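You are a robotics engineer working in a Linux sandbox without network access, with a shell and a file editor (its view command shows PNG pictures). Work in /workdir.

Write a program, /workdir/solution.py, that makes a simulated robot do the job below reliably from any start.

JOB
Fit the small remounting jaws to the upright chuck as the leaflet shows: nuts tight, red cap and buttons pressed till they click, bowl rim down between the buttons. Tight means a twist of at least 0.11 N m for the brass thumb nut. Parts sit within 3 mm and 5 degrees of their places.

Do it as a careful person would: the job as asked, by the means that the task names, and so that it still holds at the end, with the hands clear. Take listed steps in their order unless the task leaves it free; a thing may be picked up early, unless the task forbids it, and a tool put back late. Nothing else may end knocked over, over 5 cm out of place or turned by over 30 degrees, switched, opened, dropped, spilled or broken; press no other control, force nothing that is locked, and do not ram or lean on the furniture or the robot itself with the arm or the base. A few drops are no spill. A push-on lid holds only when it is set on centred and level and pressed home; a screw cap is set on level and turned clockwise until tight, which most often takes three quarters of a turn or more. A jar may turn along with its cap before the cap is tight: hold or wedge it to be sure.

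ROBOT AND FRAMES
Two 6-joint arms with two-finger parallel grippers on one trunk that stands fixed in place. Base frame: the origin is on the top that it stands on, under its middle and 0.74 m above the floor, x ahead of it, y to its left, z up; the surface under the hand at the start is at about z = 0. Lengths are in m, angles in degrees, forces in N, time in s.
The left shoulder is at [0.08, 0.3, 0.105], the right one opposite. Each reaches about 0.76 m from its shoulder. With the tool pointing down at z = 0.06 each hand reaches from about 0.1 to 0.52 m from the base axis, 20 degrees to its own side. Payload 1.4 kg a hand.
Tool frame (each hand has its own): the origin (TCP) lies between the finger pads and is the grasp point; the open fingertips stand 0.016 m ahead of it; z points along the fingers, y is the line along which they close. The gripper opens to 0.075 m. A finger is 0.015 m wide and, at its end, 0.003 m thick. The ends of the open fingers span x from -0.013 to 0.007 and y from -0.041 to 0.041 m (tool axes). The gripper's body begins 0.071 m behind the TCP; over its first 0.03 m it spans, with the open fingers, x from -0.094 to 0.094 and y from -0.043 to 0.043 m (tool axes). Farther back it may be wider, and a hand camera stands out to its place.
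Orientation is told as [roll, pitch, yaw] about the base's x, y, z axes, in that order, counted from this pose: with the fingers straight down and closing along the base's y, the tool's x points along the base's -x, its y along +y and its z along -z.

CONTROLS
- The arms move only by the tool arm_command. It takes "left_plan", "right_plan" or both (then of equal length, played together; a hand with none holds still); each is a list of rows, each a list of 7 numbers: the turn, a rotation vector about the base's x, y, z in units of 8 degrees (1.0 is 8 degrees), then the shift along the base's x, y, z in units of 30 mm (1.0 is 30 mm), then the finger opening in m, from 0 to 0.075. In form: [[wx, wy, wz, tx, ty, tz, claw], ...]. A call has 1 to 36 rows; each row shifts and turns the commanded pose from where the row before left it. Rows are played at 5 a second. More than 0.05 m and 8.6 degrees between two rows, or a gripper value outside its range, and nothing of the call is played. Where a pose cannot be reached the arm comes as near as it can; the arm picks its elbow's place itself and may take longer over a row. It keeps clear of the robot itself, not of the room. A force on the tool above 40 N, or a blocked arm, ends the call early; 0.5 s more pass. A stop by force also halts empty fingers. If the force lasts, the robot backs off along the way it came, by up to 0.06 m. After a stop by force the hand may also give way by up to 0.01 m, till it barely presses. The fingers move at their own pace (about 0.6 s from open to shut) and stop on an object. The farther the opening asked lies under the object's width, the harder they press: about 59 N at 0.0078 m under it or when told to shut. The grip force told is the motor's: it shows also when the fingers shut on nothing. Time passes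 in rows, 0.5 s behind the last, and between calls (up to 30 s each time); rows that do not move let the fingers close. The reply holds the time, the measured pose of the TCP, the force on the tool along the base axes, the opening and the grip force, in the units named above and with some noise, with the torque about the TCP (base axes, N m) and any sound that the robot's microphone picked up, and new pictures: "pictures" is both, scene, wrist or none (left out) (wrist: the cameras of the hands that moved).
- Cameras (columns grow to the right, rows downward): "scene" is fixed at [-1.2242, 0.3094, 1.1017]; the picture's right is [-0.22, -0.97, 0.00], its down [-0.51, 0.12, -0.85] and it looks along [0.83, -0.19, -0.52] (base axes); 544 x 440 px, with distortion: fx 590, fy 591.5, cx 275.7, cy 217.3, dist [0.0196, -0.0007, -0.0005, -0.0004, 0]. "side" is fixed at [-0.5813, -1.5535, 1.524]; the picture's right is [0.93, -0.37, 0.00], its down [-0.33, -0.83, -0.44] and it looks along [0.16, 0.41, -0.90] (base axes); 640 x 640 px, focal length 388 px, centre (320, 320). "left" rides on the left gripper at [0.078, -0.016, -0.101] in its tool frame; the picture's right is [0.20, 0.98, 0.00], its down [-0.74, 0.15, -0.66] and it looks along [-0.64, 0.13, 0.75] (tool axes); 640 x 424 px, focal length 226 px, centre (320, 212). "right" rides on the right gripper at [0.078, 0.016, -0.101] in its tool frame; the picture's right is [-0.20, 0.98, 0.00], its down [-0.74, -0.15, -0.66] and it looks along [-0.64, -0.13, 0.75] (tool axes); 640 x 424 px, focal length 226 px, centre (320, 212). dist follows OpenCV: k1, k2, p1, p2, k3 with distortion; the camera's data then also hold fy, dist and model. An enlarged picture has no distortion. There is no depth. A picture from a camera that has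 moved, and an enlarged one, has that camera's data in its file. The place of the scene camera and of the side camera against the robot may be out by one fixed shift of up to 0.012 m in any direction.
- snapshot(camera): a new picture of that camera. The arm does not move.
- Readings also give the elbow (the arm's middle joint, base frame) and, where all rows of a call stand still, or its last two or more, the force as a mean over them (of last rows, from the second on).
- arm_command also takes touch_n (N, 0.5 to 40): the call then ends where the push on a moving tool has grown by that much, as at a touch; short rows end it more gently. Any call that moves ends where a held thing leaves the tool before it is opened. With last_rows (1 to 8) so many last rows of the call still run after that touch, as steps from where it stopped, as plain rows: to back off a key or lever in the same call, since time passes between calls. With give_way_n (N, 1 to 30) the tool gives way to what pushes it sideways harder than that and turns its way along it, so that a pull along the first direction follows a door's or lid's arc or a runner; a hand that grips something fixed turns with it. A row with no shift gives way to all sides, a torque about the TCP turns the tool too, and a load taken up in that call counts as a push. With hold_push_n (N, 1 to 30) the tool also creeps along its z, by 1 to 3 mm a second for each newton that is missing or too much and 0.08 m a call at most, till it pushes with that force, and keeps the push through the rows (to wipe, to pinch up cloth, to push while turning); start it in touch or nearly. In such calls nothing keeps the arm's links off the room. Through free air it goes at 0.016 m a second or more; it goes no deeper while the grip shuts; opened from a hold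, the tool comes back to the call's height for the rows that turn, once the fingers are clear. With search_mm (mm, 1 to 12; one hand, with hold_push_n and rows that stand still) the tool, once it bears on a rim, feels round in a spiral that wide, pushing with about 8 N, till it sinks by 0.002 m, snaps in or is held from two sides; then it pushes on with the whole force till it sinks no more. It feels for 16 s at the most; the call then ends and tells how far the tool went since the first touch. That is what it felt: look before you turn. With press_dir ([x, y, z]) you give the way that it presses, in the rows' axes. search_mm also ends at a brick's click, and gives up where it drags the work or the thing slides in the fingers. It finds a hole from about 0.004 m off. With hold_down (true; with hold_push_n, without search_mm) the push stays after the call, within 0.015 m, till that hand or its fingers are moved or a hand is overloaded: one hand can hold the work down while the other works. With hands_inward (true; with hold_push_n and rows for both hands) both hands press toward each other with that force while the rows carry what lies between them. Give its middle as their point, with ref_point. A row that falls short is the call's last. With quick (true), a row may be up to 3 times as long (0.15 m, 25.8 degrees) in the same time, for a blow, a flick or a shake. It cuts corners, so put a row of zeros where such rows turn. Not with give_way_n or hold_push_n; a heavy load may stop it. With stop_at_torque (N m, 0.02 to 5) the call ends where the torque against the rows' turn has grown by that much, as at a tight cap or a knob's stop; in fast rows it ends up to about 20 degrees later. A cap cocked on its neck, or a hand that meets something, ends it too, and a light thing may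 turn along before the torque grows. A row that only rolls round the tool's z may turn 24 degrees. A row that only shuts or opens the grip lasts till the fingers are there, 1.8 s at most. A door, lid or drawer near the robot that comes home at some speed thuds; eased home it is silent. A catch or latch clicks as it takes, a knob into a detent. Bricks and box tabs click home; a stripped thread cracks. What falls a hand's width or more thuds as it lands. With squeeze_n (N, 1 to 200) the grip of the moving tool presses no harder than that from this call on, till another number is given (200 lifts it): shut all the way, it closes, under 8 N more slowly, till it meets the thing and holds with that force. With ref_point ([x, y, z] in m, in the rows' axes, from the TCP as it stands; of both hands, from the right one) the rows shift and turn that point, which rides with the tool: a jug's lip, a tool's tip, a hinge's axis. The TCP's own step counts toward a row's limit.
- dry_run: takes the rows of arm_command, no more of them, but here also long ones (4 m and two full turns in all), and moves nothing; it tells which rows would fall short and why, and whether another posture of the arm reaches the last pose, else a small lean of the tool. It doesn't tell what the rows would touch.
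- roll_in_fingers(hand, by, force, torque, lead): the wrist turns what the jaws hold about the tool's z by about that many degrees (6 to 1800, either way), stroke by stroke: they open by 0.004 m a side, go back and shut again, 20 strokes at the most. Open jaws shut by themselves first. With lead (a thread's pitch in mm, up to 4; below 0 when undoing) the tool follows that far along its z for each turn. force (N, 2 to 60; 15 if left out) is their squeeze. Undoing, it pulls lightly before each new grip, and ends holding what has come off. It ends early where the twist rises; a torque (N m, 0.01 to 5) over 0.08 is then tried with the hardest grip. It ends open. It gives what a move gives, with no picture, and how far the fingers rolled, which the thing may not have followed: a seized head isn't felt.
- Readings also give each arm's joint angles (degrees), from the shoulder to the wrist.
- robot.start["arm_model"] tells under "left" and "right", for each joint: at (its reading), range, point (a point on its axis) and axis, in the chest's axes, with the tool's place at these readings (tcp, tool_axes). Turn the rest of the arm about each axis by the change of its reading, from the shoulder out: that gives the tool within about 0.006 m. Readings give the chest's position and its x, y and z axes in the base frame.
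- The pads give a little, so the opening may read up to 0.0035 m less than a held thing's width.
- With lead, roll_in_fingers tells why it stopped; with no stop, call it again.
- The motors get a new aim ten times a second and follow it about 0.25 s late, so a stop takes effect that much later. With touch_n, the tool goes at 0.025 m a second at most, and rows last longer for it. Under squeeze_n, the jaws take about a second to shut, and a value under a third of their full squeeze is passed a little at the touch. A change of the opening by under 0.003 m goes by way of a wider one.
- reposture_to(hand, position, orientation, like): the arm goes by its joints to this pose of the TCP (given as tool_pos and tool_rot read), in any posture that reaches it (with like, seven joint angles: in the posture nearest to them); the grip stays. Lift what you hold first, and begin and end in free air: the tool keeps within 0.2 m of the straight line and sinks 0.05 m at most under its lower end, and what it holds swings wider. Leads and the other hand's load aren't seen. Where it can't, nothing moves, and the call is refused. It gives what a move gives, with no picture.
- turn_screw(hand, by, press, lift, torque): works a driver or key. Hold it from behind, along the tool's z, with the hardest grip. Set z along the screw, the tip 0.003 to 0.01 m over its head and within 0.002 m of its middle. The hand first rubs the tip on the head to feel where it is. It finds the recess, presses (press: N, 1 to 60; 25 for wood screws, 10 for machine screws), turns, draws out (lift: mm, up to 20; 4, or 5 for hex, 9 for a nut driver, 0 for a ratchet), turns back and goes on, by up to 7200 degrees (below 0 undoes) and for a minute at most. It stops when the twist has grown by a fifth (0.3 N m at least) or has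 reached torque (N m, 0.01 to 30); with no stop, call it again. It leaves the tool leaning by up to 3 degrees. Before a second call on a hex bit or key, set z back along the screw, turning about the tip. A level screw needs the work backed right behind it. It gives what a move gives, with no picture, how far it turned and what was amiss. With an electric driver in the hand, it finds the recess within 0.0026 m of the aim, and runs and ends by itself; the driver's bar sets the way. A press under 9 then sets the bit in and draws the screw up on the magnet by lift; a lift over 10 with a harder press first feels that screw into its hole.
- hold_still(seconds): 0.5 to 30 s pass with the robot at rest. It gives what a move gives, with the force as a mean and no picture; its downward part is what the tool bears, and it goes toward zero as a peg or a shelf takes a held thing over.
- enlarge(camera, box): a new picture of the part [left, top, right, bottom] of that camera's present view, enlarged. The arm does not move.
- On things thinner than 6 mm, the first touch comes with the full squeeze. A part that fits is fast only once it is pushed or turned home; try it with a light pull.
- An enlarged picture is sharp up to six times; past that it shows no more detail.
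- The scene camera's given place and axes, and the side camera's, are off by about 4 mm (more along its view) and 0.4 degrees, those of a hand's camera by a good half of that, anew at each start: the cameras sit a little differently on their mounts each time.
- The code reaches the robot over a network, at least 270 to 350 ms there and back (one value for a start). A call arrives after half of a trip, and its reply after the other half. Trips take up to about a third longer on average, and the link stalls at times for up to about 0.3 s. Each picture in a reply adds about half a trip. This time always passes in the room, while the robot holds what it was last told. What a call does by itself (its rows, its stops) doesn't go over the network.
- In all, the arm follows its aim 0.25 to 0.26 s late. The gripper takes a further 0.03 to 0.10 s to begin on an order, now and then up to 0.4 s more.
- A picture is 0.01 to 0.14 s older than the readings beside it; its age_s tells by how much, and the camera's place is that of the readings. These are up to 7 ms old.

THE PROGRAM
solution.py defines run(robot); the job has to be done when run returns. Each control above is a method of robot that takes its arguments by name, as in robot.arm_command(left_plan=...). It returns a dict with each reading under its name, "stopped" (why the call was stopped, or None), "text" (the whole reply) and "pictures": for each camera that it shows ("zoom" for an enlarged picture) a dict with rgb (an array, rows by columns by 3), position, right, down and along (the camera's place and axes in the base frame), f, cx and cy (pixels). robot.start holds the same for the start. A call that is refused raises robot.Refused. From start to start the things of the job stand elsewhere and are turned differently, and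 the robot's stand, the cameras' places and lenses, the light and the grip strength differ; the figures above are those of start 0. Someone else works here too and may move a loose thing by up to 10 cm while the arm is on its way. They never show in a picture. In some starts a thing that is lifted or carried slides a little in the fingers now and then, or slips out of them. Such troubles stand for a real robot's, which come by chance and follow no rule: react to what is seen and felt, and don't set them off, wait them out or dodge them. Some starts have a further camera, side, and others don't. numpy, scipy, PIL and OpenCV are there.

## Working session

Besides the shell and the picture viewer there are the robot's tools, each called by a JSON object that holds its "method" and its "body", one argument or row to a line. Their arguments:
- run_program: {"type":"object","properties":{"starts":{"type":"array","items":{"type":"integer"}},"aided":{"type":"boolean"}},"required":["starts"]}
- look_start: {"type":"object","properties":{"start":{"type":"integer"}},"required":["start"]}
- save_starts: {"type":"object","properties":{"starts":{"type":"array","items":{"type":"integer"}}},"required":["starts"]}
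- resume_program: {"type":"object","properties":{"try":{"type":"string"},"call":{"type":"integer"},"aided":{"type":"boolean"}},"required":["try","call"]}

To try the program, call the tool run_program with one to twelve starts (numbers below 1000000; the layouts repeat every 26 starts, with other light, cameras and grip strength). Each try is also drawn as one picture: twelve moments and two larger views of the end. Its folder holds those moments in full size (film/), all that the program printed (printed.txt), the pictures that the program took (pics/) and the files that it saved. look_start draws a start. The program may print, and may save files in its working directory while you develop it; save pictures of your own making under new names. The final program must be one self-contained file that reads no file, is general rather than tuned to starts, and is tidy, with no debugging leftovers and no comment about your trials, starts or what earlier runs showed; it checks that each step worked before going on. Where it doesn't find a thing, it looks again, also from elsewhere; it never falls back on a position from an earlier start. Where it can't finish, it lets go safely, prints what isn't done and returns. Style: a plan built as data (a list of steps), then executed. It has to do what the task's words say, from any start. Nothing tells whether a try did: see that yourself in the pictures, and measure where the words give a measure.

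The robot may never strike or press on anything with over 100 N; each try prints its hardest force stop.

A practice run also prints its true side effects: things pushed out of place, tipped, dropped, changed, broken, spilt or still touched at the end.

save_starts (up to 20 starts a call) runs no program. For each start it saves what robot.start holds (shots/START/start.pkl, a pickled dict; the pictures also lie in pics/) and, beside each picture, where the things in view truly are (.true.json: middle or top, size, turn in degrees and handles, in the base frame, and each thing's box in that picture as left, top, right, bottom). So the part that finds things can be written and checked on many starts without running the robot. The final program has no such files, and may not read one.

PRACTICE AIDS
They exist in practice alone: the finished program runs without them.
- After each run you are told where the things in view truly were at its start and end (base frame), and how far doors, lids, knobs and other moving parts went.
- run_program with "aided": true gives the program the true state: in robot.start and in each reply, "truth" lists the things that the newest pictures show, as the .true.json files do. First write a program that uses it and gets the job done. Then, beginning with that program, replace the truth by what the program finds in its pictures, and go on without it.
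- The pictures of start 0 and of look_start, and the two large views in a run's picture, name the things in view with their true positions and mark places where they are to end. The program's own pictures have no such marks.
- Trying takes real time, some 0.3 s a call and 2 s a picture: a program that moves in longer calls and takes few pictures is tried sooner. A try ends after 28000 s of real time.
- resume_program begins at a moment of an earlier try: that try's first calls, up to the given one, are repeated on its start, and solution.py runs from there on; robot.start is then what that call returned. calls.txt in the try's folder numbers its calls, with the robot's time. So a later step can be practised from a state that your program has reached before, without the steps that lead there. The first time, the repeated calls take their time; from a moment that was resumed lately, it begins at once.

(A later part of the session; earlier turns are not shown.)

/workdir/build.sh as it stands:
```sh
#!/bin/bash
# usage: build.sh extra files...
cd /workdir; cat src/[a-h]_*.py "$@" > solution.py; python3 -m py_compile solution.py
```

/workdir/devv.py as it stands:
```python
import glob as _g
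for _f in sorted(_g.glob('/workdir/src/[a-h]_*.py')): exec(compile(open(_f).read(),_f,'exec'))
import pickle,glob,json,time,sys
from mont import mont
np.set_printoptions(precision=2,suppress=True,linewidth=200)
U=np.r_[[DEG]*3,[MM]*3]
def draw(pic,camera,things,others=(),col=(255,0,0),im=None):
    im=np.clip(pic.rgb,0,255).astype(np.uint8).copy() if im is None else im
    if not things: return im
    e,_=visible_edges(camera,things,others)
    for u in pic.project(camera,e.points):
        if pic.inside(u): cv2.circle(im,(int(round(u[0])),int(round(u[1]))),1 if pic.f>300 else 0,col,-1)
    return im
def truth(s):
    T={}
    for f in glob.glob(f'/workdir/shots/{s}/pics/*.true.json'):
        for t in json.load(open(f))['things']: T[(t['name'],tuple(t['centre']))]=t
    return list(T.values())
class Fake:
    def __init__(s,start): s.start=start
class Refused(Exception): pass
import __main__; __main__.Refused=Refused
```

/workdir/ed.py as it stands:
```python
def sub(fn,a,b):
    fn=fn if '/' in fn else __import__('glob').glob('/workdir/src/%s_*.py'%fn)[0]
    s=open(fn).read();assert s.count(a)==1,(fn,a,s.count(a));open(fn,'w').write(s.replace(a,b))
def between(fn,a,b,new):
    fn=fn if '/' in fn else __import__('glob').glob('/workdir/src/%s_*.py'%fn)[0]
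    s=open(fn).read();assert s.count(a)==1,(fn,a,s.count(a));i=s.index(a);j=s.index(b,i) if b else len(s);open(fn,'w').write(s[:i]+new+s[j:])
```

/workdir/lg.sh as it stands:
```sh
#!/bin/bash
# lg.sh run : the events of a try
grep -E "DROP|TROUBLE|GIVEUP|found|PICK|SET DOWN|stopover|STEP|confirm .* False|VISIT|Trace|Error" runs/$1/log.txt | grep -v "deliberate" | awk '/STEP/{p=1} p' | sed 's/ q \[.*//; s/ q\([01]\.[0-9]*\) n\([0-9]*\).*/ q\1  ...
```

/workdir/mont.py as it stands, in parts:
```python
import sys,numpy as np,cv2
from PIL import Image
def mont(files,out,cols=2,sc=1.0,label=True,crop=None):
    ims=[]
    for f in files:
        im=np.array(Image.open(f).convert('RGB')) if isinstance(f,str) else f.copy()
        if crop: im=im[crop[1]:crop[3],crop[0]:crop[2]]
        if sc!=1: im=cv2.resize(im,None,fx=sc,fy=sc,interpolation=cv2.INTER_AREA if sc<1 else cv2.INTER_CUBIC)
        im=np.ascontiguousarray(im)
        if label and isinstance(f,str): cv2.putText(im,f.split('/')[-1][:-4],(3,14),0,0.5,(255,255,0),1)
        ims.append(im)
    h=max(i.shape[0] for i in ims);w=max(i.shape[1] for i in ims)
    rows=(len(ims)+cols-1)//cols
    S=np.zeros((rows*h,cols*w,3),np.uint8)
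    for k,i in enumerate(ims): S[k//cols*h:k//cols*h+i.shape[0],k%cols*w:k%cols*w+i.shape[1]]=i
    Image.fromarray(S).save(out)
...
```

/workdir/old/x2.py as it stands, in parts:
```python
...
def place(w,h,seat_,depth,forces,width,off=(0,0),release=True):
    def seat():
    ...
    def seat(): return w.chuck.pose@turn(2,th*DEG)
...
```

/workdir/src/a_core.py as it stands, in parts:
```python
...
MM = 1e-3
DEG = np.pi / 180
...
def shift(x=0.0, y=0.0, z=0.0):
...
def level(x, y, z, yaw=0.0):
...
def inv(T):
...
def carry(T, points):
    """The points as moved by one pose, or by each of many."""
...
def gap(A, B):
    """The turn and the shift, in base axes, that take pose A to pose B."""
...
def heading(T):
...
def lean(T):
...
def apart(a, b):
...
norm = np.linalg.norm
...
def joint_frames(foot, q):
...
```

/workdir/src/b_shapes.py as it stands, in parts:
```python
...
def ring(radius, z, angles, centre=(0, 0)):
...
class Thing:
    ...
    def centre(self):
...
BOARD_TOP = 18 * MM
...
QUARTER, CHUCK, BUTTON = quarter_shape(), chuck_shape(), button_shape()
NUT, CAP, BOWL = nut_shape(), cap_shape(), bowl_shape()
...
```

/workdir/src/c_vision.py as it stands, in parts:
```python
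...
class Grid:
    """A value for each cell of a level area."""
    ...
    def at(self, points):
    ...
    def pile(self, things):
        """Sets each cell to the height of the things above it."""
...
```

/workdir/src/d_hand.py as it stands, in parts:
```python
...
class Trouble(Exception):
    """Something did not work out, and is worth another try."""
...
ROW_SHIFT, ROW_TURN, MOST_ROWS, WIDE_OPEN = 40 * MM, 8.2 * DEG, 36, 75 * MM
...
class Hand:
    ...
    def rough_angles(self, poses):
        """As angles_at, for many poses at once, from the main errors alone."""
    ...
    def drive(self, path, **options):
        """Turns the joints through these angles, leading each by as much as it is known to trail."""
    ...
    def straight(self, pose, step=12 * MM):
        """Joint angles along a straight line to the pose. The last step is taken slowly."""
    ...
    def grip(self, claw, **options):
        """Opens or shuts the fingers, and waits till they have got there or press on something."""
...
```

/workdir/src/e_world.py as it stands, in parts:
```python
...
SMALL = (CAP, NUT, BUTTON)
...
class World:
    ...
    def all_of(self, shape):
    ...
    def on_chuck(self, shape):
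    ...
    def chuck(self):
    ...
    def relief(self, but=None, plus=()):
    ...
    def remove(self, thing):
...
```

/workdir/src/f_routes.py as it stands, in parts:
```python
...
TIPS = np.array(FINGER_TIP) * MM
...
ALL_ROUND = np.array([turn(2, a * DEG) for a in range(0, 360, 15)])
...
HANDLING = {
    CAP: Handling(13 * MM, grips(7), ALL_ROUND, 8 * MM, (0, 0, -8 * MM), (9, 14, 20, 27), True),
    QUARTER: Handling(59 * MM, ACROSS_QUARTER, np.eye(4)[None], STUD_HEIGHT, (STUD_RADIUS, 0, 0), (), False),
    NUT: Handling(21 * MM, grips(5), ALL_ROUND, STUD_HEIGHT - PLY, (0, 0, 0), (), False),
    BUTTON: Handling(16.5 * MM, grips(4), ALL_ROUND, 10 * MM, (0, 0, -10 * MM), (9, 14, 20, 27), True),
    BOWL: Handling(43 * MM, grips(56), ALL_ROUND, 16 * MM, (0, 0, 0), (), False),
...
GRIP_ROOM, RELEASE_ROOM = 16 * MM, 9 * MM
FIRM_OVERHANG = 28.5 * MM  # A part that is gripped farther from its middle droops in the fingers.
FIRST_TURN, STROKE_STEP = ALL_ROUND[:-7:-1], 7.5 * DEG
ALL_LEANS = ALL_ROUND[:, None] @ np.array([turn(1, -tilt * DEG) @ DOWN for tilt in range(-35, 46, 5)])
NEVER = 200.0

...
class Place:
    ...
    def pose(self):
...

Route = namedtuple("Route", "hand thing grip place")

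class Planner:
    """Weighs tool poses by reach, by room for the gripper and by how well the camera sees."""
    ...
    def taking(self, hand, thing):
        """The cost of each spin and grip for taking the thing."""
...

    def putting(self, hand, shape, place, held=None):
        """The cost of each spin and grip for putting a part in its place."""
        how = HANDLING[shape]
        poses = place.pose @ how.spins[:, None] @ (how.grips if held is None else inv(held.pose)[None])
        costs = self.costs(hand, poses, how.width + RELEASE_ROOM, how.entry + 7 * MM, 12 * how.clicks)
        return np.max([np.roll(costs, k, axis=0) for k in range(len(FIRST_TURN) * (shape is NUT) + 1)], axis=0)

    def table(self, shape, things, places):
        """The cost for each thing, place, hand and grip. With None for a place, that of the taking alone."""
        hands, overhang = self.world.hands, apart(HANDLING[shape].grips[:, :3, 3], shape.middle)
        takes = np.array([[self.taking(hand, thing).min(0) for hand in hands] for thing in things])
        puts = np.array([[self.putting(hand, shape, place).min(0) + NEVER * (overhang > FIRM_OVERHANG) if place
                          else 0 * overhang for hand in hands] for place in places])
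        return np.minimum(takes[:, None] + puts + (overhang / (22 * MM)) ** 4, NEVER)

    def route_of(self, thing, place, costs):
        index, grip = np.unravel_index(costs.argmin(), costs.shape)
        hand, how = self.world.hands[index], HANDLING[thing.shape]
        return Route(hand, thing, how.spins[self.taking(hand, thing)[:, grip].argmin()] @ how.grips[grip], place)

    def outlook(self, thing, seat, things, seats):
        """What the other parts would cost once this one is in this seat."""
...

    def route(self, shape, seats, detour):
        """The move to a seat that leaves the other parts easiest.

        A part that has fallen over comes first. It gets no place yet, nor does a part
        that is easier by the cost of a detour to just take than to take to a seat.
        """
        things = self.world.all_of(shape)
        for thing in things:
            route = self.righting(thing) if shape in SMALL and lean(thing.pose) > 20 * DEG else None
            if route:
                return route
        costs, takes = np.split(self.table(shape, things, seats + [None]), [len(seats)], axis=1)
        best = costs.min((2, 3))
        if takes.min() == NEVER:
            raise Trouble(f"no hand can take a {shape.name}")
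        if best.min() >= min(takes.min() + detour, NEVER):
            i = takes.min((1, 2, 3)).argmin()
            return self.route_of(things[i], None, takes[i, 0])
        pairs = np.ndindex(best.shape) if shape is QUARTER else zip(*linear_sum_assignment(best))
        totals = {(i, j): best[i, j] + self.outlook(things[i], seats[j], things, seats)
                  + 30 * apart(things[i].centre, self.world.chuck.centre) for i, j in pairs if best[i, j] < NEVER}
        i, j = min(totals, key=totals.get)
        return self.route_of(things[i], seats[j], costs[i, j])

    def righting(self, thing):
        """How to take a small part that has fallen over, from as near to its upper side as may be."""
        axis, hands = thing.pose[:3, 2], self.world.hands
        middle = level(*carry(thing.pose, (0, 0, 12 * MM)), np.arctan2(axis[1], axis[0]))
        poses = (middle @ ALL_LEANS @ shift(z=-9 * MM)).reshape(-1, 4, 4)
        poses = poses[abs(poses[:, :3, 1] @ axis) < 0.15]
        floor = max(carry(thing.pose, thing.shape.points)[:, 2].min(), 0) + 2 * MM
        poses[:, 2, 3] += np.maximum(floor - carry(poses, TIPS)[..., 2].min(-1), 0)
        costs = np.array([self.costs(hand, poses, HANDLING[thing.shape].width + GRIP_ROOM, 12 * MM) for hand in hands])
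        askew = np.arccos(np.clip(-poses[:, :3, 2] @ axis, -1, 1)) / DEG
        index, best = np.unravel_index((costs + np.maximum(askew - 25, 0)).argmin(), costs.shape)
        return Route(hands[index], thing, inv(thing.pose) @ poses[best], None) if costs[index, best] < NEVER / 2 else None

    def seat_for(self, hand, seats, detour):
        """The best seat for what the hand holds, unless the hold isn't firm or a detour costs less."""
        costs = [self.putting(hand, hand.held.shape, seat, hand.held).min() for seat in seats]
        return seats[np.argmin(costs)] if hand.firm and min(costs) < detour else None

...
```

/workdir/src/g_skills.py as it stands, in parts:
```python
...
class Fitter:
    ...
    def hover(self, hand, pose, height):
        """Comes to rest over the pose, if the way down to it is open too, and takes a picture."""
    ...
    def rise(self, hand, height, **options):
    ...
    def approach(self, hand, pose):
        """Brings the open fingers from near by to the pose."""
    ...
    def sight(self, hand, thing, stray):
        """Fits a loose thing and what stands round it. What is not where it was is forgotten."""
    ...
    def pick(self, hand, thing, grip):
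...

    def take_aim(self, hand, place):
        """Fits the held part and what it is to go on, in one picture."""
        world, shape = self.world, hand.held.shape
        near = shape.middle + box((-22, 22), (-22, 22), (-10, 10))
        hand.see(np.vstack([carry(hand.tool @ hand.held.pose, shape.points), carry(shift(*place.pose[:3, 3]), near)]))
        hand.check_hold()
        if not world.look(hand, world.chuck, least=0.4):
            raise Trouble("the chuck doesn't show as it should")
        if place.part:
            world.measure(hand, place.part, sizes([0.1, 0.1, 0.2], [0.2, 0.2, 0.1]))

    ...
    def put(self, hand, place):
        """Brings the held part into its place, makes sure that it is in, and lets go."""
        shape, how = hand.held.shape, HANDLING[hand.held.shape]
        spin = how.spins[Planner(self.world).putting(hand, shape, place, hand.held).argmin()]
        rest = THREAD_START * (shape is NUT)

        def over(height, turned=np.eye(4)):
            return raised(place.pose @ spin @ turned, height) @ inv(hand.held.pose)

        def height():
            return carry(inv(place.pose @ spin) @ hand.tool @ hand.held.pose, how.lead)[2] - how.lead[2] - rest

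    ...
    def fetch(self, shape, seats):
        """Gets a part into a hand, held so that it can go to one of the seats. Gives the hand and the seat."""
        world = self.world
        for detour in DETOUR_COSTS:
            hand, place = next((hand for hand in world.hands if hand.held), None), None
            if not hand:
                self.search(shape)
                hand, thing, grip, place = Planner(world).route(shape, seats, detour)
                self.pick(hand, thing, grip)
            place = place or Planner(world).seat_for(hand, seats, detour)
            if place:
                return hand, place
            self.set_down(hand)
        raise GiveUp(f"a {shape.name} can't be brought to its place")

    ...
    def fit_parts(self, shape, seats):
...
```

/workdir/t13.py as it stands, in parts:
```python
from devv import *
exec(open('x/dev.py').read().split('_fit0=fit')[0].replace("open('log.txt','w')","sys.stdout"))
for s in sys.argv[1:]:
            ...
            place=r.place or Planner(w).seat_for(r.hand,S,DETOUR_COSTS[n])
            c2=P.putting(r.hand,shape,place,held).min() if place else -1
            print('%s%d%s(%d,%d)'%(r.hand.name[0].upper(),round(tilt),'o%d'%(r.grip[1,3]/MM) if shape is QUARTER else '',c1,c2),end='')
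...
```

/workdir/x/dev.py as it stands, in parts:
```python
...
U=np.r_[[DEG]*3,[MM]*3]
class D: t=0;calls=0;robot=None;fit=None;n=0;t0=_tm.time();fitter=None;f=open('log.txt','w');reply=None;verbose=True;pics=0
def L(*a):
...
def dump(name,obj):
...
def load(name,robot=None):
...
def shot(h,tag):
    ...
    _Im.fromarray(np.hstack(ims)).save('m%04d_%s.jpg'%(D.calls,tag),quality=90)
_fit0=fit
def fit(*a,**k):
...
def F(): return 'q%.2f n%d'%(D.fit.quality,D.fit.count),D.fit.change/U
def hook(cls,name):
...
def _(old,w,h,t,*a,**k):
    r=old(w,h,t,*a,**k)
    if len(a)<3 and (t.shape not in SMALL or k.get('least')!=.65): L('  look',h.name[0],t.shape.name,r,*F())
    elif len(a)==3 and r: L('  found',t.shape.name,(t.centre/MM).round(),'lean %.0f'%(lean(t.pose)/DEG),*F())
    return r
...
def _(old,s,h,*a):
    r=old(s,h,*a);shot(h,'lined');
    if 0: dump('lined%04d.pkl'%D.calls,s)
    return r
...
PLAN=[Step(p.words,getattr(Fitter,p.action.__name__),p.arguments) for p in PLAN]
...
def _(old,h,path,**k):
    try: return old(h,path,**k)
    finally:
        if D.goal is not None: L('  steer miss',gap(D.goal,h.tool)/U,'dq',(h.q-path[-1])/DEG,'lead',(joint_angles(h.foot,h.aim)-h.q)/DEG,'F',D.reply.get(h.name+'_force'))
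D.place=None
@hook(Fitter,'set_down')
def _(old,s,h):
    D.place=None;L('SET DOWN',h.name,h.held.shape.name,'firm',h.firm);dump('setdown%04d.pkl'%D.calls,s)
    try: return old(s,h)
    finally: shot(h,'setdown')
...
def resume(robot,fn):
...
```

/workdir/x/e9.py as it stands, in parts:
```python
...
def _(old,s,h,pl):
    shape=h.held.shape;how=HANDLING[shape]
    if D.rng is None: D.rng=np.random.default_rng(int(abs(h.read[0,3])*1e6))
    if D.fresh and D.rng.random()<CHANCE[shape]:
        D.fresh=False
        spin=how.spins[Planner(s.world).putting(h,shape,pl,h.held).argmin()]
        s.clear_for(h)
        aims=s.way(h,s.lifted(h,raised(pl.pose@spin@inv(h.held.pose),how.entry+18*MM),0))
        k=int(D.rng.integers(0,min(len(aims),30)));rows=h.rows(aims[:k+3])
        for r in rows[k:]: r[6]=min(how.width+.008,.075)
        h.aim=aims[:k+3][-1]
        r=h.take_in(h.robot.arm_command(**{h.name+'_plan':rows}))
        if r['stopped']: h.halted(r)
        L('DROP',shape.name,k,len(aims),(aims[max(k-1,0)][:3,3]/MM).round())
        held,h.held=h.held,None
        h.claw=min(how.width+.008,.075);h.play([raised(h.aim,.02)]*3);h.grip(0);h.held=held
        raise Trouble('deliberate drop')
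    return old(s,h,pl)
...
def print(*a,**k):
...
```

```bash
cd /workdir && awk '/#30 PICK/{p=1} /STEP quarter/{p=0} p' runs/039_start12/log.txt | grep -v "steer miss" | grep -E "PICK|held|press|aim tip|<<|look l cap|TROUBLE" | cut -c8-130 | awk '/aim tip/{a=$0;next} /press 3/{print a} {print}' | head -50; python3 sm.py runs/039_start20 runs/039_start9 2>&1 | cut -c1-170 | head -50
```

```text
#30 PICK left cap [269.  43.  23.] lean 1 tilt 11 q [-52.  15.  16. -44.   1.   6.] real 85
#33   look l cap True q0.87 n62 [-0.13  0.01  0.01  0.22  0.2   0.29]
#37   look l cap True q0.90 n37 [-0.15  0.06 -0.04 -0.29 -0.69  0.24]
#38   held [-0.03 -0.11  0.34 -0.4   0.01  0.57] op 0.0126
#51   aim tip [-1.51  1.98 14.76] lean 0.5
#53   press 3 F [1.27, -1.82, 7.58] off [ 0.08 -0.07 -1.44  1.93  6.88]
#64   aim tip [ 1.09 -2.03 20.23] lean 0.6
#66   press 3 F [1.46, -1.61, 7.52] off [-0.37 -0.3   1.25 -1.84  6.61]
#77   aim tip [ 2.15 -2.63  8.94] lean 0.7
#79   press 3 F [0.12, -0.2, 5.91] off [-0.72 -0.77  1.6  -2.44  6.22]
#92    << ['heard: snap']
#90   aim tip [-0.17  0.22 13.27] lean 0.3
#92   press 3 F [2.47, -2.55, 4.97] off [ 0.57  0.14 -0.31 -0.74 -0.55]
runs/039_start20  !deliberate drop
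 #39 cap r: snap [4x 0.26,0.24 l0.1] 3:-0.1
 #61 qua r: [6x 1.53,0.24 l0.5] 3:-0.9
 #88 qua r: [4x 0.06,0.17 l0.2] 3:-0.3 thud !deliberate drop
 #129 qua r: !the right hand stopped: stopped in row 13 (right hand): the 
 #147 qua r: [3x 0.03,0.04 l0.2] 3:-0.1 !the right hand can't get there !the right hand can't get there !the right hand can't get there !the right hand can't get there !t
 #202 qua r: !a quarter has turned in the fingers
 #217 nut r: [2x 0.15,0.41 l0.2] 3:6.2 -5:6.5
 #237 nut r: [6x 0.94,-0.04 l0.3] 3:6.4 -5:6.7 !deliberate drop !a nut is not where it was
 #295 nut r: [2x -0.15,-0.14 l0.2] 3:6.0 -5:6.5 !no hand can take a nut !no hand can take a nut !no hand can take a nut !no hand can take a nut !no hand can take a nut !n
 #554 but r: snap [4x 0.44,-0.24 l0.4] 3:-0.1
 #577 but r: snap [2x 0.47,0.09 l0.9] 3:1.3
 #595 but r: [4x 0.45,-0.14 l1.5] 3:0.7 snap 9:-0.9
 #619 but r: snap [3x 0.2,-0.2 l0.5] 3:-0.5
 #639 but r: [4x -0.22,-0.07 l3.9] 3:7.1 7:6.1 snap [4x 0.56,-0.07 l3.8] 3:-1.3 thud !deliberate drop [0x 0.56,-0.07 l3.8] 3:5.0 [0x 0.56,-0.07 l3.8] 3:-1.6 [0x 0.56,-0.0
 #815 but r: snap [4x 0.3,-0.03 l3.9] 3:0.1 !deliberate drop
 #857 bow l: [6x -0.42,1.12 l1.2] 3:-0.6
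runs/039_start9  !deliberate drop
 #43 cap r: [6x -0.62,-0.94 l0.3] 3:7.3 [2x 0.88,0.26 l0.4] 3:0.9 9:-0.0 snap 14:-0.8 thud !deliberate drop
 #95 qua r: [6x 1.63,0.96 l0.6] 3:-0.2
 #121 qua r: [4x -0.2,-0.09 l0.3] 3:-0.8 !deliberate drop thud !deliberate drop
 #301 qua r: [6x 0.64,-0.07 l0.3] 3:-0.5 !deliberate drop
 #350 nut r: [4x 0.1,0.33 l1.1] 3:4.7 -5:5.1
 #376 nut r: [6x -0.02,-0.23 l0.3] 3:6.0 -5:5.7
 #406 nut r: [5x -0.03,0.36 l0.7] 3:6.3 -5:6.1 !deliberate drop
 #468 nut r: [3x 0.14,-0.19 l0.1] 3:5.1 -5:5.6 !deliberate drop
 #942 but r: snap [4x 0.39,-0.02 l0.3] 3:-0.4
 #965 but r: snap [6x 1.27,-1.04 l0.6] 3:-0.5 thud !deliberate drop
 #1020 but r: snap [2x 0.24,0.12 l0.1] 3:-0.5
 #1039 but l: snap [3x 0.09,0.08 l0.2] 3:-0.2
 #1060 but l: snap [6x -1.,1.07 l0.2] 3:-0.1 !deliberate drop
```

```bash
cd /workdir && awk '/#38 PUT/{p=1} /#80 /{p=0} p' runs/039_start12/log.txt | grep -E "PUT|look l chuck|aim tip|press" | cut -c8-130 | head -50; python3 mont.py v/a.png 1 0.9 runs/039_start12/m0051_lined.jpg
```

```text
#38 PUT left [343. -56.  64.]
#41   look l chuck True q0.86 n179 [-0.11  0.25 -0.13  0.47 -0.49  1.59]
#41   aim tip [-0.4   1.37 24.74] lean 0.4
#43   look l chuck True q0.83 n163 [-0.06  0.05 -0.05 -0.22 -0.22  0.2 ]
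#43   aim tip [-0.63  0.55 12.26] lean 0.2
#45   look l chuck True q0.84 n168 [ 0.   -0.03 -0.05  0.04 -0.18  0.1 ]
#45   aim tip [ 1.72 -0.86 11.91] lean 0.7
#47   look l chuck True q0.83 n160 [-0.05  0.09 -0.03 -1.   -0.6  -0.19]
#47   aim tip [-0.37  1.24 11.27] lean 0.4
#49   look l chuck True q0.88 n175 [-0.01  0.05  0.11  0.59  0.39  0.  ]
#49   aim tip [ 0.83 -0.35 13.9 ] lean 0.5
#51   look l chuck True q0.83 n162 [ 0.    0.08 -0.05 -0.36 -0.04 -0.15]
#51   aim tip [-1.51  1.98 14.76] lean 0.5
#53   press 3 F [1.27, -1.82, 7.58] off [ 0.08 -0.07 -1.44  1.93  6.88]
#56   look l chuck True q0.84 n172 [-0.05  0.1   0.07  0.57  0.57  0.04]
#56   aim tip [-0.04 -2.1  15.04] lean 0.8
#58   look l chuck True q0.85 n170 [ 0.09 -0.02 -0.05 -0.09 -0.    0.05]
#58   aim tip [-0.98 -0.1  15.92] lean 0.2
#60   look l chuck True q0.84 n174 [ 0.06 -0.   -0.04 -0.   -0.39 -0.32]
#60   aim tip [ 1.1  -2.57 17.42] lean 0.8
#62   look l chuck True q0.86 n179 [ 0.05 -0.02 -0.06 -0.22 -0.07  0.18]
#62   aim tip [ 0.74 -1.61 18.8 ] lean 0.5
#64   look l chuck True q0.86 n180 [ 0.05 -0.   -0.04 -0.01  0.07 -0.15]
#64   aim tip [ 1.09 -2.03 20.23] lean 0.6
#66   press 3 F [1.46, -1.61, 7.52] off [-0.37 -0.3   1.25 -1.84  6.61]
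#69   look l chuck True q0.83 n167 [-0.09  0.08  0.14  0.55  0.57 -0.06]
#69   aim tip [ 0.74 -1.75 10.97] lean 0.6
#71   look l chuck True q0.84 n163 [-0.08 -0.18  0.03  0.35 -0.43  0.52]
#71   aim tip [-0.48 -0.13  8.3 ] lean 0.3
#73   look l chuck True q0.81 n160 [ 0.06  0.05 -0.07 -0.47 -0.19 -0.05]
#73   aim tip [ 1.18 -1.42  7.98] lean 0.7
#75   look l chuck True q0.81 n157 [ 0.    0.05 -0.09 -0.54 -0.12 -0.1 ]
#75   aim tip [ 0.07 -0.04  8.31] lean 0.4
#77   look l chuck True q0.82 n164 [-0.02  0.04  0.02  0.14 -0.07  0.02]
#77   aim tip [ 2.15 -2.63  8.94] lean 0.7
#79   press 3 F [0.12, -0.2, 5.91] off [-0.72 -0.77  1.6  -2.44  6.22]
#82   look l chuck True q0.83 n168 [-0.07  0.13  0.09  0.44  0.32 -0.03]
#82   aim tip [ 1.16 -2.21 11.83] lean 0.2
#84   look l chuck True q0.83 n165 [ 0.1  -0.06 -0.03 -0.23 -0.03  0.14]
#84   aim tip [ 0.75 -0.92 11.75] lean 0.4
#86   look l chuck True q0.88 n165 [ 0.02  0.01 -0.05 -0.02  0.15  0.07]
#86   aim tip [-1.56  1.99 12.07] lean 0.6
#88   look l chuck True q0.83 n162 [ 0.    0.   -0.06 -0.15 -0.33 -0.08]
#88   aim tip [-0.91  1.15 11.94] lean 0.5
#90   look l chuck True q0.85 n170 [-0.01  0.07 -0.06 -0.09 -0.11 -0.19]
#90   aim tip [-0.17  0.22 13.27] lean 0.3
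#92   press 3 F [2.47, -2.55, 4.97] off [ 0.57  0.14 -0.31 -0.74 -0.55]
#96   look l chuck True q0.80 n219 [ 0.02  0.1  -0.03 -0.16 -0.24 -0.07]
#125 PUT right [343. -57.  72.]
#128   aim tip [-0.27 -1.41 34.03] lean 0.3
```

View /workdir/v/a.png

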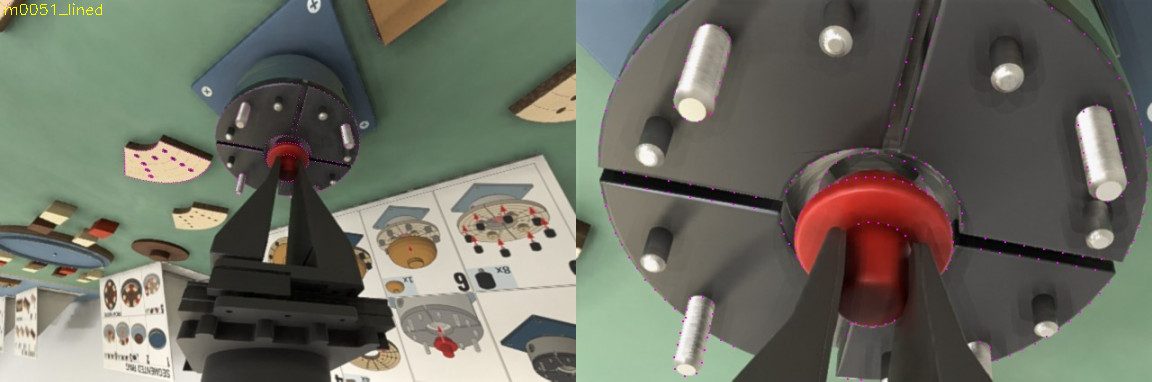

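```bash
cd /workdir && python3 - <<'EOF'
from ed import *
between('f','    def putting(self','    def table(self','''    def putting(self, hand, shape, place, grips):
        """The cost of each spin and of each of these grips for putting a part in its place."""
        how = HANDLING[shape]
        costs = self.costs(hand, place.pose @ how.spins[:, None] @ grips, how.width + RELEASE_ROOM, how.entry + 7 * MM,
                           12 * how.clicks)
        return np.max([np.roll(costs, k, axis=0) for k in range(len(FIRST_TURN) * (shape is NUT) + 1)], axis=0)

    def putting_held(self, hand, place):
        return self.putting(hand, hand.held.shape, place, inv(hand.held.pose)[None])

''')
between('f','    def table(self','    def route_of','''    def table(self, shape, things, places):
        """The cost for each thing, place, hand and grip. With None for a place, that of the taking alone."""
        hands, grips = self.world.hands, HANDLING[shape].grips
        overhang = apart(grips[:, :3, 3], shape.middle)
        takes = np.array([[self.taking(hand, thing).min(0) for hand in hands] for thing in things])
        puts = np.array([[self.putting(hand, shape, place, grips).min(0) + NEVER * (overhang > FIRM_OVERHANG) if place
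                          else 0 * overhang for hand in hands] for place in places])
        return np.minimum(takes[:, None] + puts + (overhang / (22 * MM)) ** 4, NEVER)

''')
between('f','    def route(self','    def seat_for','''    def route(self, shape, seats, detour):
        """The move to a seat that leaves the other parts easiest, and what it costs to take that part.

        A part that has fallen over comes first. It gets no place yet, nor does a part
        that is easier by the cost of a detour to just take than to take to a seat.
        """
        things = self.world.all_of(shape)
        for thing in things:
            if shape in SMALL and lean(thing.pose) > 20 * DEG:
                return self.righting(thing, seats)
        costs, takes = np.split(self.table(shape, things, seats + [None]), [len(seats)], axis=1)
        best = costs.min((2, 3))
        if best.min() >= min(takes.min() + detour, NEVER):
            i = takes.min((1, 2, 3)).argmin()
            return self.route_of(things[i], None, takes[i, 0])
        pairs = np.ndindex(best.shape) if shape is QUARTER else zip(*linear_sum_assignment(best))
        totals = {(i, j): best[i, j] + self.outlook(things[i], seats[j], things, seats)
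                  + 30 * apart(things[i].centre, self.world.chuck.centre) for i, j in pairs if best[i, j] < NEVER}
        i, j = min(totals, key=totals.get)
        return self.route_of(things[i], seats[j], costs[i, j])

    def righting(self, thing, seats):
        """How to take a small part that has fallen over: so that it can go to a seat, or else from its upper side."""
        shape, axis, hands = thing.shape, thing.pose[:3, 2], self.world.hands
        middle = level(*carry(thing.pose, (0, 0, 12 * MM)), np.arctan2(axis[1], axis[0]))
        poses = (middle @ ALL_LEANS @ shift(z=-9 * MM)).reshape(-1, 4, 4)
        poses = poses[abs(poses[:, :3, 1] @ axis) < 0.15]
        floor = max(carry(thing.pose, shape.points)[:, 2].min(), 0) + 2 * MM
        poses[:, 2, 3] += np.maximum(floor - carry(poses, TIPS)[..., 2].min(-1), 0)
        grips, askew = inv(thing.pose) @ poses, np.arccos(np.clip(-poses[:, :3, 2] @ axis, -1, 1)) / DEG
        takes = np.array([self.costs(hand, poses, HANDLING[shape].width + GRIP_ROOM, 12 * MM) for hand in hands])
        puts = [np.min([self.putting(hand, shape, seat, grips).min(0) for seat in seats], axis=0) for hand in hands]
        totals = takes + np.minimum(puts, 20 + askew) + NEVER * (takes == NEVER)
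        index, best = np.unravel_index(totals.argmin(), totals.shape)
        return Route(hands[index], thing, grips[best], None, takes[index, best])

    def shove(self, thing):
        """A hand and the first and last pose of its shut fingers, to push a thing over the table to a roomier place."""
        shape, hands = thing.shape, self.world.hands
        without, own = Planner(self.world, self.world.relief(but=thing)), Grid(2 * MM).pile([thing])
        tools = ALL_LEANS @ shift(z=-TIPS[:, 2].max())
        tools[..., 2, 3] -= carry(tools, TIPS)[..., 2].min(-1) - 3.5 * MM
        steps, options = np.arange(80) * MM, [(NEVER / 2, None)]
        for way in ALL_ROUND[:, :3, 0]:
            there = Thing(shape, level(*(thing.pose[:3, 3] + way * SHOVE)[:2], 0, heading(thing.pose)))
            if without.relief.at(carry(there.pose, shape.points)).max() > 0:
                continue
            later = np.sort([without.taking(hand, there) for hand in hands], axis=None)[:12].mean()
            behind = steps[own.at(thing.centre - way * steps[:, None]) > 0].max() + 16 * MM
            first = shift(*(thing.centre - way * behind)[:2]) @ tools
            last = shift(*way * (SHOVE + 12 * MM)) @ first
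            for hand in hands:
                costs = np.maximum(self.costs(hand, first, SHUT, 12 * MM), without.costs(hand, last, SHUT, 12 * MM))
                best = np.unravel_index(costs.argmin(), costs.shape)
                options.append((costs[best] + later, (hand, first[best], last[best])))
        return min(options, key=lambda option: option[0])[1]

''')
sub('f','''        costs = [self.putting(hand, hand.held.shape, seat, hand.held).min() for seat in seats]''','''        costs = [self.putting_held(hand, seat).min() for seat in seats]''')
sub('f','''        return Route(hand, thing, how.spins[self.taking(hand, thing)[:, grip].argmin()] @ how.grips[grip], place)''','''        takes = self.taking(hand, thing)[:, grip]
        return Route(hand, thing, how.spins[takes.argmin()] @ how.grips[grip], place, takes.min())''')
sub('f','"hand thing grip place"','"hand thing grip place strain"')
sub('f','''        """The move to a seat that leaves the other parts easiest, and what it costs to take that part.''','''        """The move to a seat that leaves the other parts easiest. Its strain is the cost of the taking.''')
sub('f','''NEVER = 200.0''','''SHOVE, SHUT = 55 * MM, 4 * MM
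NEVER = 200.0''')
sub('g','Planner(self.world).putting(hand, shape, place, hand.held).argmin()','Planner(self.world).putting_held(hand, place).argmin()')
sub('g','''    def take_aim(self''','''    def shove(self, thing):
        """Pushes a part that is hard to take along the table, if there is a way. It is then to be found anew."""
        on_table = carry(thing.pose, thing.shape.points)[:, 2].min() < 8 * MM and thing.centre[2] < BOARD_TOP
        plan = on_table and Planner(self.world).shove(thing)
        if not plan:
            return False
        hand, first, last = plan
        planned, hand.claw = thing.centre, WIDE_OPEN
        self.hover(hand, first, 40 * MM)
        self.sight(hand, thing, 2 * MM)
        if apart(thing.centre, planned) > 12 * MM:
            raise Trouble(f"a {thing.shape.name} has been moved")
        hand.grip(SHUT)
        self.approach(hand, shift(*(thing.centre - planned)[:2]) @ first)
        self.world.remove(thing)
        self.world.last_seen[thing.shape] = last[:3, 3] * [1, 1, 0]
        hand.drive(hand.straight(last))
        self.rise(hand, 40 * MM)
        return True

    def take_aim(self''')
sub('g','''                hand, thing, grip, place = Planner(world).route(shape, seats, detour)
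                self.pick(hand, thing, grip)
''','''                hand, thing, grip, place, strain = Planner(world).route(shape, seats, detour)
                if strain > detour and self.shove(thing):
                    continue
                if strain == NEVER:
                    world.remove(thing)
                    raise Trouble(f"no hand can take a {shape.name}")
                self.pick(hand, thing, grip)
''')
sub('x/e9.py','putting(h,shape,pl,h.held)','putting_held(h,pl)')
sub('t13.py','P.putting(r.hand,shape,place,held)','P.putting_held(r.hand,place)')
sub('x/dev.py',"D.place=None\n@hook(Fitter,'set_down')","""D.place=None
@hook(Fitter,'shove')
def _(old,s,t):
    L('SHOVE',t.shape.name,(t.centre/MM).round());dump('shove%04d.pkl'%D.calls,s);r=old(s,t);L('  shoved',r,s.world.last_seen.get(t.shape));return r
@hook(Fitter,'set_down')""")
sub('x/dev.py',"    r=old(s,h,*a);shot(h,'lined');","    D.goal=h.tool\n    try: r=old(s,h,*a)\n    finally: D.goal=None\n    shot(h,'lined')")
sub('x/dev.py',"""    try: return old(h,path,**k)
    finally:
        if D.goal is not None: L('  steer miss',gap(D.goal,h.tool)/U,""","""    q0=h.q
    try: return old(h,path,**k)
    finally:
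        if D.goal is not None: L('  steer miss',gap(D.goal,h.tool)/U,'want',(path[-1]-q0)/DEG,""")
EOF
sed -i 's/SET DOWN|/SET DOWN|SHOVE|shoved|/' lg.sh
cat > t23.py <<'EOF'
from devv import *
exec(open('x/dev.py').read().split('_fit0=fit')[0].replace("open('log.txt','w')","sys.stdout"))
def tl(T): return 'tilt %.0f side %.0f'%(np.arctan2(-T[2,0],-T[2,2])/DEG,np.arcsin(T[2,1])/DEG)
for fn,shape,step in (('039_start3/trouble0199',QUARTER,2),('039_start20/trouble0161',QUARTER,2),('039_start20/trouble0308',NUT,3),('039_start20/visit0684_right',BUTTON,5),('039_start20/visit0709_left',BUTTON,5),('039_start3/visit0334_left',NUT,3)):
    f=load('runs/%s.pkl'%fn);w=f.world;t0=time.time()
    seats=[s for s in PLAN[step].arguments[1](w) if all(norm((inv(w.chuck.pose)@s.pose-p.pose)[:2,3 if shape is not QUARTER else 0])>.02 for p in w.on_chuck(shape))]
    r=Planner(w).route(shape,seats,40);T=r.thing.pose@r.grip
    r.hand.held=Thing(shape,inv(r.grip))
    print(fn,len(seats),r.hand.name,(r.thing.centre/MM).round(),'lean %.0f'%(lean(r.thing.pose)/DEG),tl(T),'strain %.0f'%r.strain,'put %.0f'%min(Planner(w).putting_held(r.hand,s).min() for s in seats),'%.1fs'%(time.time()-t0));r.hand.held=None
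    t0=time.time();p=Planner(w).shove(r.thing)
    if p: print('    shove',p[0].name,(p[1][:3,3]/MM).round(),(p[2][:3,3]/MM).round(),tl(p[1]),(p[0].rough_angles(p[1])/DEG).round(),'%.1fs'%(time.time()-t0))
    else: print('    no shove','%.1fs'%(time.time()-t0))
EOF
python3 t23.py
```

```text
039_start3/trouble0199 1 right [ 263. -229.    6.] lean 0 tilt 41 side 0 strain 115 put 6 0.0s
    shove right [ 219. -199.   19.] [ 267. -246.   19.] tilt 45 side 0 [  8. -35.  67. -57.  41.  61.] 0.7s
039_start20/trouble0161 1 right [ 137. -407.    6.] lean 0 tilt 5 side -0 strain 29 put 0 0.0s
    shove right [  89. -443.   20.] [ 147. -409.   20.] tilt -25 side 0 [-76.  12.  35. -24.  -1.   2.] 1.2s
039_start20/trouble0308 1 left [353. -84.   7.] lean 178 tilt 45 side -0 strain 129 put 200 0.1s
    shove left [383. -83.  20.] [319. -66.  20.] tilt -35 side 0 [-36.  51. -23. -33. -32.  94.] 0.9s
039_start20/visit0684_right 1 right [323.  38.   9.] lean 92 tilt -25 side -0 strain 6 put 16 0.0s
    shove left [302.  20.  19.] [349.  68.  19.] tilt 10 side 0 [-50.  25.   7. -44.   4.   3.] 1.0s
039_start20/visit0709_left 1 right [ 168. -185.    9.] lean 90 tilt 15 side -0 strain 1 put 200 0.0s
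    shove right [ 177. -218.   18.] [ 160. -153.   18.] tilt 5 side 0 [ 46. -23.  56. -37.   4.  60.] 1.7s
039_start3/visit0334_left 1 left [184. 188.   7.] lean 178 tilt 45 side -0 strain 8 put 200 0.1s
    shove left [191. 215.  18.] [174. 151.  18.] tilt 5 side 0 [-39. -18.  54. -38.  -5. -51.] 1.3sTraceback (most recent call last):
  File "<stdin>", line 121, in <module>
  File "/workdir/ed.py", line 2, in sub
    fn=fn if '/' in fn else __import__('glob').glob('/workdir/src/%s_*.py'%fn)[0]
                            ~~~~~~~~~~~~~~~~~~~~~~~~~~~~~~~~~~~~~~~~~~~~~~~~~~^^^
IndexError: list index out of range
```

```bash
cd /workdir && python3 - <<'EOF'
from ed import *
sub('./t13.py','P.putting(r.hand,shape,place,held)','P.putting_held(r.hand,place)')
sub('x/dev.py',"D.place=None\n@hook(Fitter,'set_down')","""D.place=None
@hook(Fitter,'shove')
def _(old,s,t):
    L('SHOVE',t.shape.name,(t.centre/MM).round());dump('shove%04d.pkl'%D.calls,s);r=old(s,t);L('  shoved',r,s.world.last_seen.get(t.shape));return r
@hook(Fitter,'set_down')""")
sub('x/dev.py',"    r=old(s,h,*a);shot(h,'lined');","    D.goal=h.tool\n    try: r=old(s,h,*a)\n    finally: D.goal=None\n    shot(h,'lined')")
sub('x/dev.py',"""    try: return old(h,path,**k)
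    finally:
        if D.goal is not None: L('  steer miss',gap(D.goal,h.tool)/U,""","""    q0=h.q
    try: return old(h,path,**k)
    finally:
        if D.goal is not None: L('  steer miss',gap(D.goal,h.tool)/U,'want',(path[-1]-q0)/DEG,""")
EOF
cat > x/e8.py <<'EOF'
def free_seats(w,step):
    shape=PLAN[step].arguments[0]
    return lambda w:[s for s in PLAN[step].arguments[1](w) if all(norm((inv(w.chuck.pose)@s.pose-p.pose)[:2,3 if shape is not QUARTER else 0])>.02 for p in w.on_chuck(shape))]
def run(robot):
    try:
        f=resume(robot,'039_start3/trouble0199.pkl');f.goal=None
        f.fit_parts(QUARTER,free_seats(f.world,2))
    except Exception:
        import traceback;L(traceback.format_exc()[-900:])
    L('END real %.0f s, pictures %d'%(_tm.time()-D.t0,D.pics))
EOF
./build.sh x/dev.py x/e8.py; sed -n 196,201p runs/039_start3/calls.txt
```

```text
196 427.5 s arm_command
197 430.2 s arm_command
198 431.3 s enlarge
199 432.3 s dry_run
200 433.5 s arm_command
201 434.7 s arm_command
```

{"method": "resume_program", "body": {
  "try": "039_start3",
  "call": 198
}}

```text
start 3: the program ran to its end; ended at 583 s after 74 calls; force stops 0; side effects: none; picture: runs/040_start3/film.png
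truly, at the start (base frame, m): small plywood quarter middle [0.213, -0.364, 0.006], turned 2.0 degrees; small plywood quarter middle [0.17, -0.036, 0.006], turned 151.0 degrees; small plywood quarter middle [0.394, -0.261, 0.006], turned -69.0 degrees; small plywood quarter middle [0.439, 0.074, 0.006], turned -90.0 degrees; rough ash bowl middle [0.551, 0.264, 0.032], turned -109.0 degrees; red dust cap middle [0.317, 0.084, 0.023], turned -81.0 degrees; brass thumb nut middle [0.233, 0.244, 0.025], turned -127.0 degrees; black jaw button middle [0.291, 0.25, 0.021], turned -81.0 degrees; black jaw button middle [0.333, 0.256, 0.021], turned -81.0 degrees; brass thumb nut middle [0.256, 0.202, 0.025], turned -81.0 degrees; black jaw button middle [0.298, 0.208, 0.021], turned -81.0 degrees; black jaw button middle [0.339, 0.215, 0.021], turned -81.0 degrees; brass thumb nut middle [0.262, 0.161, 0.025], turned -81.0 degrees; black jaw button middle [0.304, 0.167, 0.021], turned -81.0 degrees; black jaw button middle [0.345, 0.173, 0.021], turned -81.0 degrees; brass thumb nut middle [0.269, 0.119, 0.025], turned -81.0 degrees
truly, at the end (base frame, m): small plywood quarter middle [0.298, -0.052, 0.078], turned 0.0 degrees; small plywood quarter middle [0.24, -0.11, 0.078], turned 90.0 degrees; small plywood quarter middle [0.298, -0.168, 0.078], turned 180.0 degrees; small plywood quarter middle [0.356, -0.11, 0.078], turned -90.0 degrees; rough ash bowl middle [0.551, 0.264, 0.032], turned -109.0 degrees; red dust cap middle [0.298, -0.11, 0.069], turned -60.0 degrees; brass thumb nut middle [0.233, 0.243, 0.025], turned -126.0 degrees; black jaw button middle [0.291, 0.249, 0.021], turned -81.0 degrees; black jaw button middle [0.333, 0.256, 0.021], turned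 -81.0 degrees; brass thumb nut middle [0.256, 0.201, 0.025], turned -81.0 degrees; black jaw button middle [0.298, 0.208, 0.021], turned -81.0 degrees; black jaw button middle [0.339, 0.214, 0.021], turned -81.0 degrees; brass thumb nut middle [0.263, 0.16, 0.025], turned -81.0 degrees; black jaw button middle [0.304, 0.166, 0.021], turned -81.0 degrees; black jaw button middle [0.346, 0.173, 0.021], turned -81.0 degrees; brass thumb nut middle [0.269, 0.118, 0.025], turned -81.0 degrees
Trouble: the right hand is held back
Trouble: the right hand is held back
Trouble: the right hand is held back
Trouble: the right hand is held back
Trouble: the right hand can't get there
Trouble: the right hand is held back
Trouble: the right hand is held back
Trouble: the right hand is held back
Trouble: the right hand can't get there
Trouble: the right hand is held back
```

```bash
cd /workdir; grep -E "SHOVE|shoved|SETTLE|TROUBLE|PICK|found|VISIT|<<|steer miss" runs/040_start3/log.txt | sed 's/; no clear.*//' | cut -c1-200 | head -60; ls runs/040_start3/*.jpg | sed 's/.*\///' | tr '\n' ' '
```

```text
 431.3 #0 SHOVE quarter [ 263. -229.    6.]
 438.4 #2   SETTLE off [-0.45 -3.41 -3.37  4.66  0.85 -1.16] F [-14.7, -13.2, 22.6]
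 438.4 #2 TROUBLE the right hand is held back
 441.0 #4 SHOVE quarter [ 263. -229.    6.]
 447.2 #6   SETTLE off [-0.98 -4.11 -3.96  6.02  1.93 -1.1 ] F [-11.6, -13.9, 27.4]
 447.2 #6 TROUBLE the right hand is held back
 449.9 #8 SHOVE quarter [ 263. -229.    6.]
 456.0 #10   SETTLE off [-0.32 -3.38 -3.73  5.1   1.36 -1.26] F [-13.3, -11.5, 22.7]
 456.0 #10 TROUBLE the right hand is held back
 458.6 #12 SHOVE quarter [ 263. -229.    6.]
 464.9 #14   SETTLE off [-0.52 -4.   -4.03  5.75  2.08 -1.59] F [-10.9, -13.8, 26.7]
 464.9 #14 TROUBLE the right hand is held back
 468.0 #16 SHOVE quarter [ 263. -229.    6.]
 468.0 #17    << ["right hand would fall short: row 31, 32, 33 (row 31: the arm would meet the robot's body; short by 0.009 m and 0.0 degrees; another posture of the arm reaches the last pose)"]
 468.0 #17 TROUBLE the right hand can't get there
 471.3 #19 SHOVE quarter [ 263. -229.    6.]
 479.4 #22   SETTLE off [-0.2  -3.42 -3.65  4.28  1.06 -1.46] F [-13.2, -12.8, 22.1]
 479.4 #22 TROUBLE the right hand is held back
 482.0 #24 SHOVE quarter [ 263. -229.    6.]
 488.4 #26   SETTLE off [-0.75 -3.86 -4.15  5.81  1.82 -1.22] F [-9.6, -14.0, 25.6]
 488.4 #26 TROUBLE the right hand is held back
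 491.3 #28 SHOVE quarter [ 263. -229.    6.]
 502.4 #31   SETTLE off [-0.47 -3.63 -4.26  5.92  1.07  0.49] F [-9.2, -13.8, 26.6]
 502.4 #31 TROUBLE the right hand is held back
 505.0 #33 SHOVE quarter [ 263. -229.    6.]
 505.0 #34    << ["right hand would fall short: row 10, 11, 12 (row 10: the arm would meet the robot's body; short by 0.023 m and 0.0 degrees; another posture of the arm reaches the last pose)"]
 505.0 #34 TROUBLE the right hand can't get there
 508.1 #36 SHOVE quarter [ 263. -229.    6.]
 519.5 #39   SETTLE off [-0.18 -3.81 -3.94  5.4   0.88 -1.06] F [-7.0, -10.6, 24.5]
 519.5 #39 TROUBLE the right hand is held back
 522.1 #41 SHOVE quarter [ 263. -229.    6.]
 533.2 #46   steer miss [-0.02  0.16 -0.03 -0.79  0.66 -0.75] want [ -0.64   2.22   8.79 -10.99   0.33   0.39] dq [ 0.37 -0.03  0.15 -0.2  -0.12 -0.44] lead [-1.17  0.59  0.59 -0.64  0.81  1.16] F [0.
 538.1 #48   shoved True [ 0.26 -0.24  0.  ]
 538.1 #48 VISIT right [ 268. -238.  150.] [ 17.  -3.  11. -11.   1.  -0.]
 542.7 #50   found quarter [ 318. -252.    6.] lean 0 q0.74 n135 [ 0.04  0.09 -0.02 -0.06  0.01  0.13]
 542.7 #50 PICK right quarter [ 318. -252.    6.] lean 0 tilt 41 q [ -1. -28.  66. -74.  24.  32.] real 341
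 553.3 #54   steer miss [-0.13  0.54 -0.04 -1.49 -0.35  0.03] want [-1.12  3.63  6.24 -9.88  0.95  0.85] dq [-0.01 -0.01 -0.28  0.81 -0.14  0.05] lead [-1.    0.77  0.97 -1.7   1.1   0.97] F [-2.4, 0.
 568.3 #63   steer miss [-0.1  -0.13  0.71  0.12  1.32  0.01] want [ 0.    0.    0.   -0.21  0.02  0.08] dq [-0.11  0.06  0.02 -0.08  0.16  0.61] lead [-0.25 -0.5   0.51 -1.49  0.06  0.07] F [-1.0, 0.
 570.4 #65   steer miss [ 0.42  0.1   0.39 -1.01  2.43  0.09] want [ 0.    0.    0.    0.05  0.1  -0.62] dq [ 0.14 -0.05  0.05 -0.09  0.07 -0.05] lead [-0.5  -0.4   0.48 -0.47  0.55 -0.04] F [0.6, 1.8
 572.5 #67   steer miss [ 0.15  0.01  0.49 -0.06  1.54  0.14] want [ 0.    0.    0.    0.   -0.19  0.1 ] dq [-0.12  0.05 -0.03  0.03  0.16  0.26] lead [-0.25 -0.49  0.56 -1.03 -0.33  0.13] F [-0.3, -1
m0002_settle.jpg m0006_settle.jpg m0010_settle.jpg m0014_settle.jpg m0022_settle.jpg m0026_settle.jpg m0031_settle.jpg m0039_settle.jpg m0050_visit.jpg m0068_lined.jpg m0074_put.jpg 
```

```bash
cd /workdir && cat > t24.py <<'EOF'
from devv import *
exec(open('x/dev.py').read().split('_fit0=fit')[0].replace("open('log.txt','w')","sys.stdout"))
for n in (2,6,22,31,39):
    f=load('runs/040_start3/trouble%04d.pkl'%n);w=f.world;h=w.hands[1];T=h.tool
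    disc=np.vstack([ring(r,z,np.arange(0,360,3)*DEG) for r in (.06,.075,.092) for z in (0,.012)])
    d=carry(inv(T)@w.chuck.pose,disc)/MM
    k=np.argsort(norm(d[:,:2]-[-30,0],axis=1)+1000*(d[:,2]>-20))[:3]
    print(n,'tool',(T[:3,3]/MM).round(),'aim',(h.aim[:3,3]/MM).round(),'x',T[:3,0],'z',T[:3,2],(h.q/DEG).round(),'disc in tool axes',d[k].round().tolist())
    fr=joint_frames(h.foot,h.q);print('    joints',[(F[:3,3]/MM).round().tolist() for F in fr[2:]],'chuck',w.chuck.pose[:3,3])
EOF
python3 t24.py; python3 mont.py v/a.png 3 1 runs/040_start3/film/0[1-6]*
```

```text
2 tool [ 217. -198.   82.] aim [ 226. -196.   64.] x [-0.18 -0.66 -0.73] z [ 0.21  0.7  -0.69] [  7. -41.  56. -41.  42.  60.] disc in tool axes [[-28.0, 3.0, 44.0], [-26.0, 0.0, 42.0], [-33.0, -3.0, 32.0]]
    joints [[-90.0, -320.0, 306.0], [160.0, -287.0, 299.0], [191.0, -283.0, 232.0], [191.0, -283.0, 232.0]] chuck [ 0.29 -0.11  0.07]
6 tool [ 220. -197.   89.] aim [ 229. -196.   62.] x [-0.   -0.68 -0.73] z [ 0.03  0.73 -0.68] [  5. -29.  49. -29.  47.  83.] disc in tool axes [[-31.0, -0.0, 58.0], [-29.0, -2.0, 55.0], [-34.0, 1.0, 60.0]]
    joints [[-46.0, -309.0, 337.0], [204.0, -289.0, 309.0], [216.0, -288.0, 236.0], [216.0, -288.0, 236.0]] chuck [ 0.29 -0.11  0.07]
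22 tool [ 219. -196.   84.] aim [ 226. -196.   64.] x [-0.17 -0.66 -0.73] z [ 0.21  0.7  -0.68] [  8. -41.  56. -41.  42.  59.] disc in tool axes [[-30.0, -2.0, 32.0], [-32.0, 1.0, 34.0], [-29.0, -5.0, 30.0]]
    joints [[-90.0, -320.0, 306.0], [160.0, -287.0, 300.0], [192.0, -282.0, 234.0], [192.0, -282.0, 234.0]] chuck [ 0.29 -0.11  0.07]
31 tool [ 220. -190.   89.] aim [ 228. -186.   63.] x [-0.01  0.98  0.2 ] z [ 0.03  0.2  -0.98] [  13.  -27.   46.  -25.   11. -102.] disc in tool axes [[-1.0, 22.0, 17.0], [1.0, 18.0, 18.0], [-4.0, 26.0, 17.0]]
    joints [[-38.0, -323.0, 340.0], [207.0, -266.0, 319.0], [216.0, -264.0, 246.0], [216.0, -264.0, 246.0]] chuck [ 0.29 -0.11  0.07]
39 tool [ 208. -204.   87.] aim [ 217. -201.   61.] x [ 0.21 -0.78 -0.58] z [-0.12  0.57 -0.81] [ 13. -25.  44. -21.  36.  93.] disc in tool axes [[-32.0, -16.0, 41.0], [-36.0, -15.0, 44.0], [-28.0, -17.0, 39.0]]
    joints [[-30.0, -321.0, 344.0], [215.0, -264.0, 323.0], [219.0, -263.0, 249.0], [219.0, -263.0, 249.0]] chuck [ 0.29 -0.11  0.07]
```

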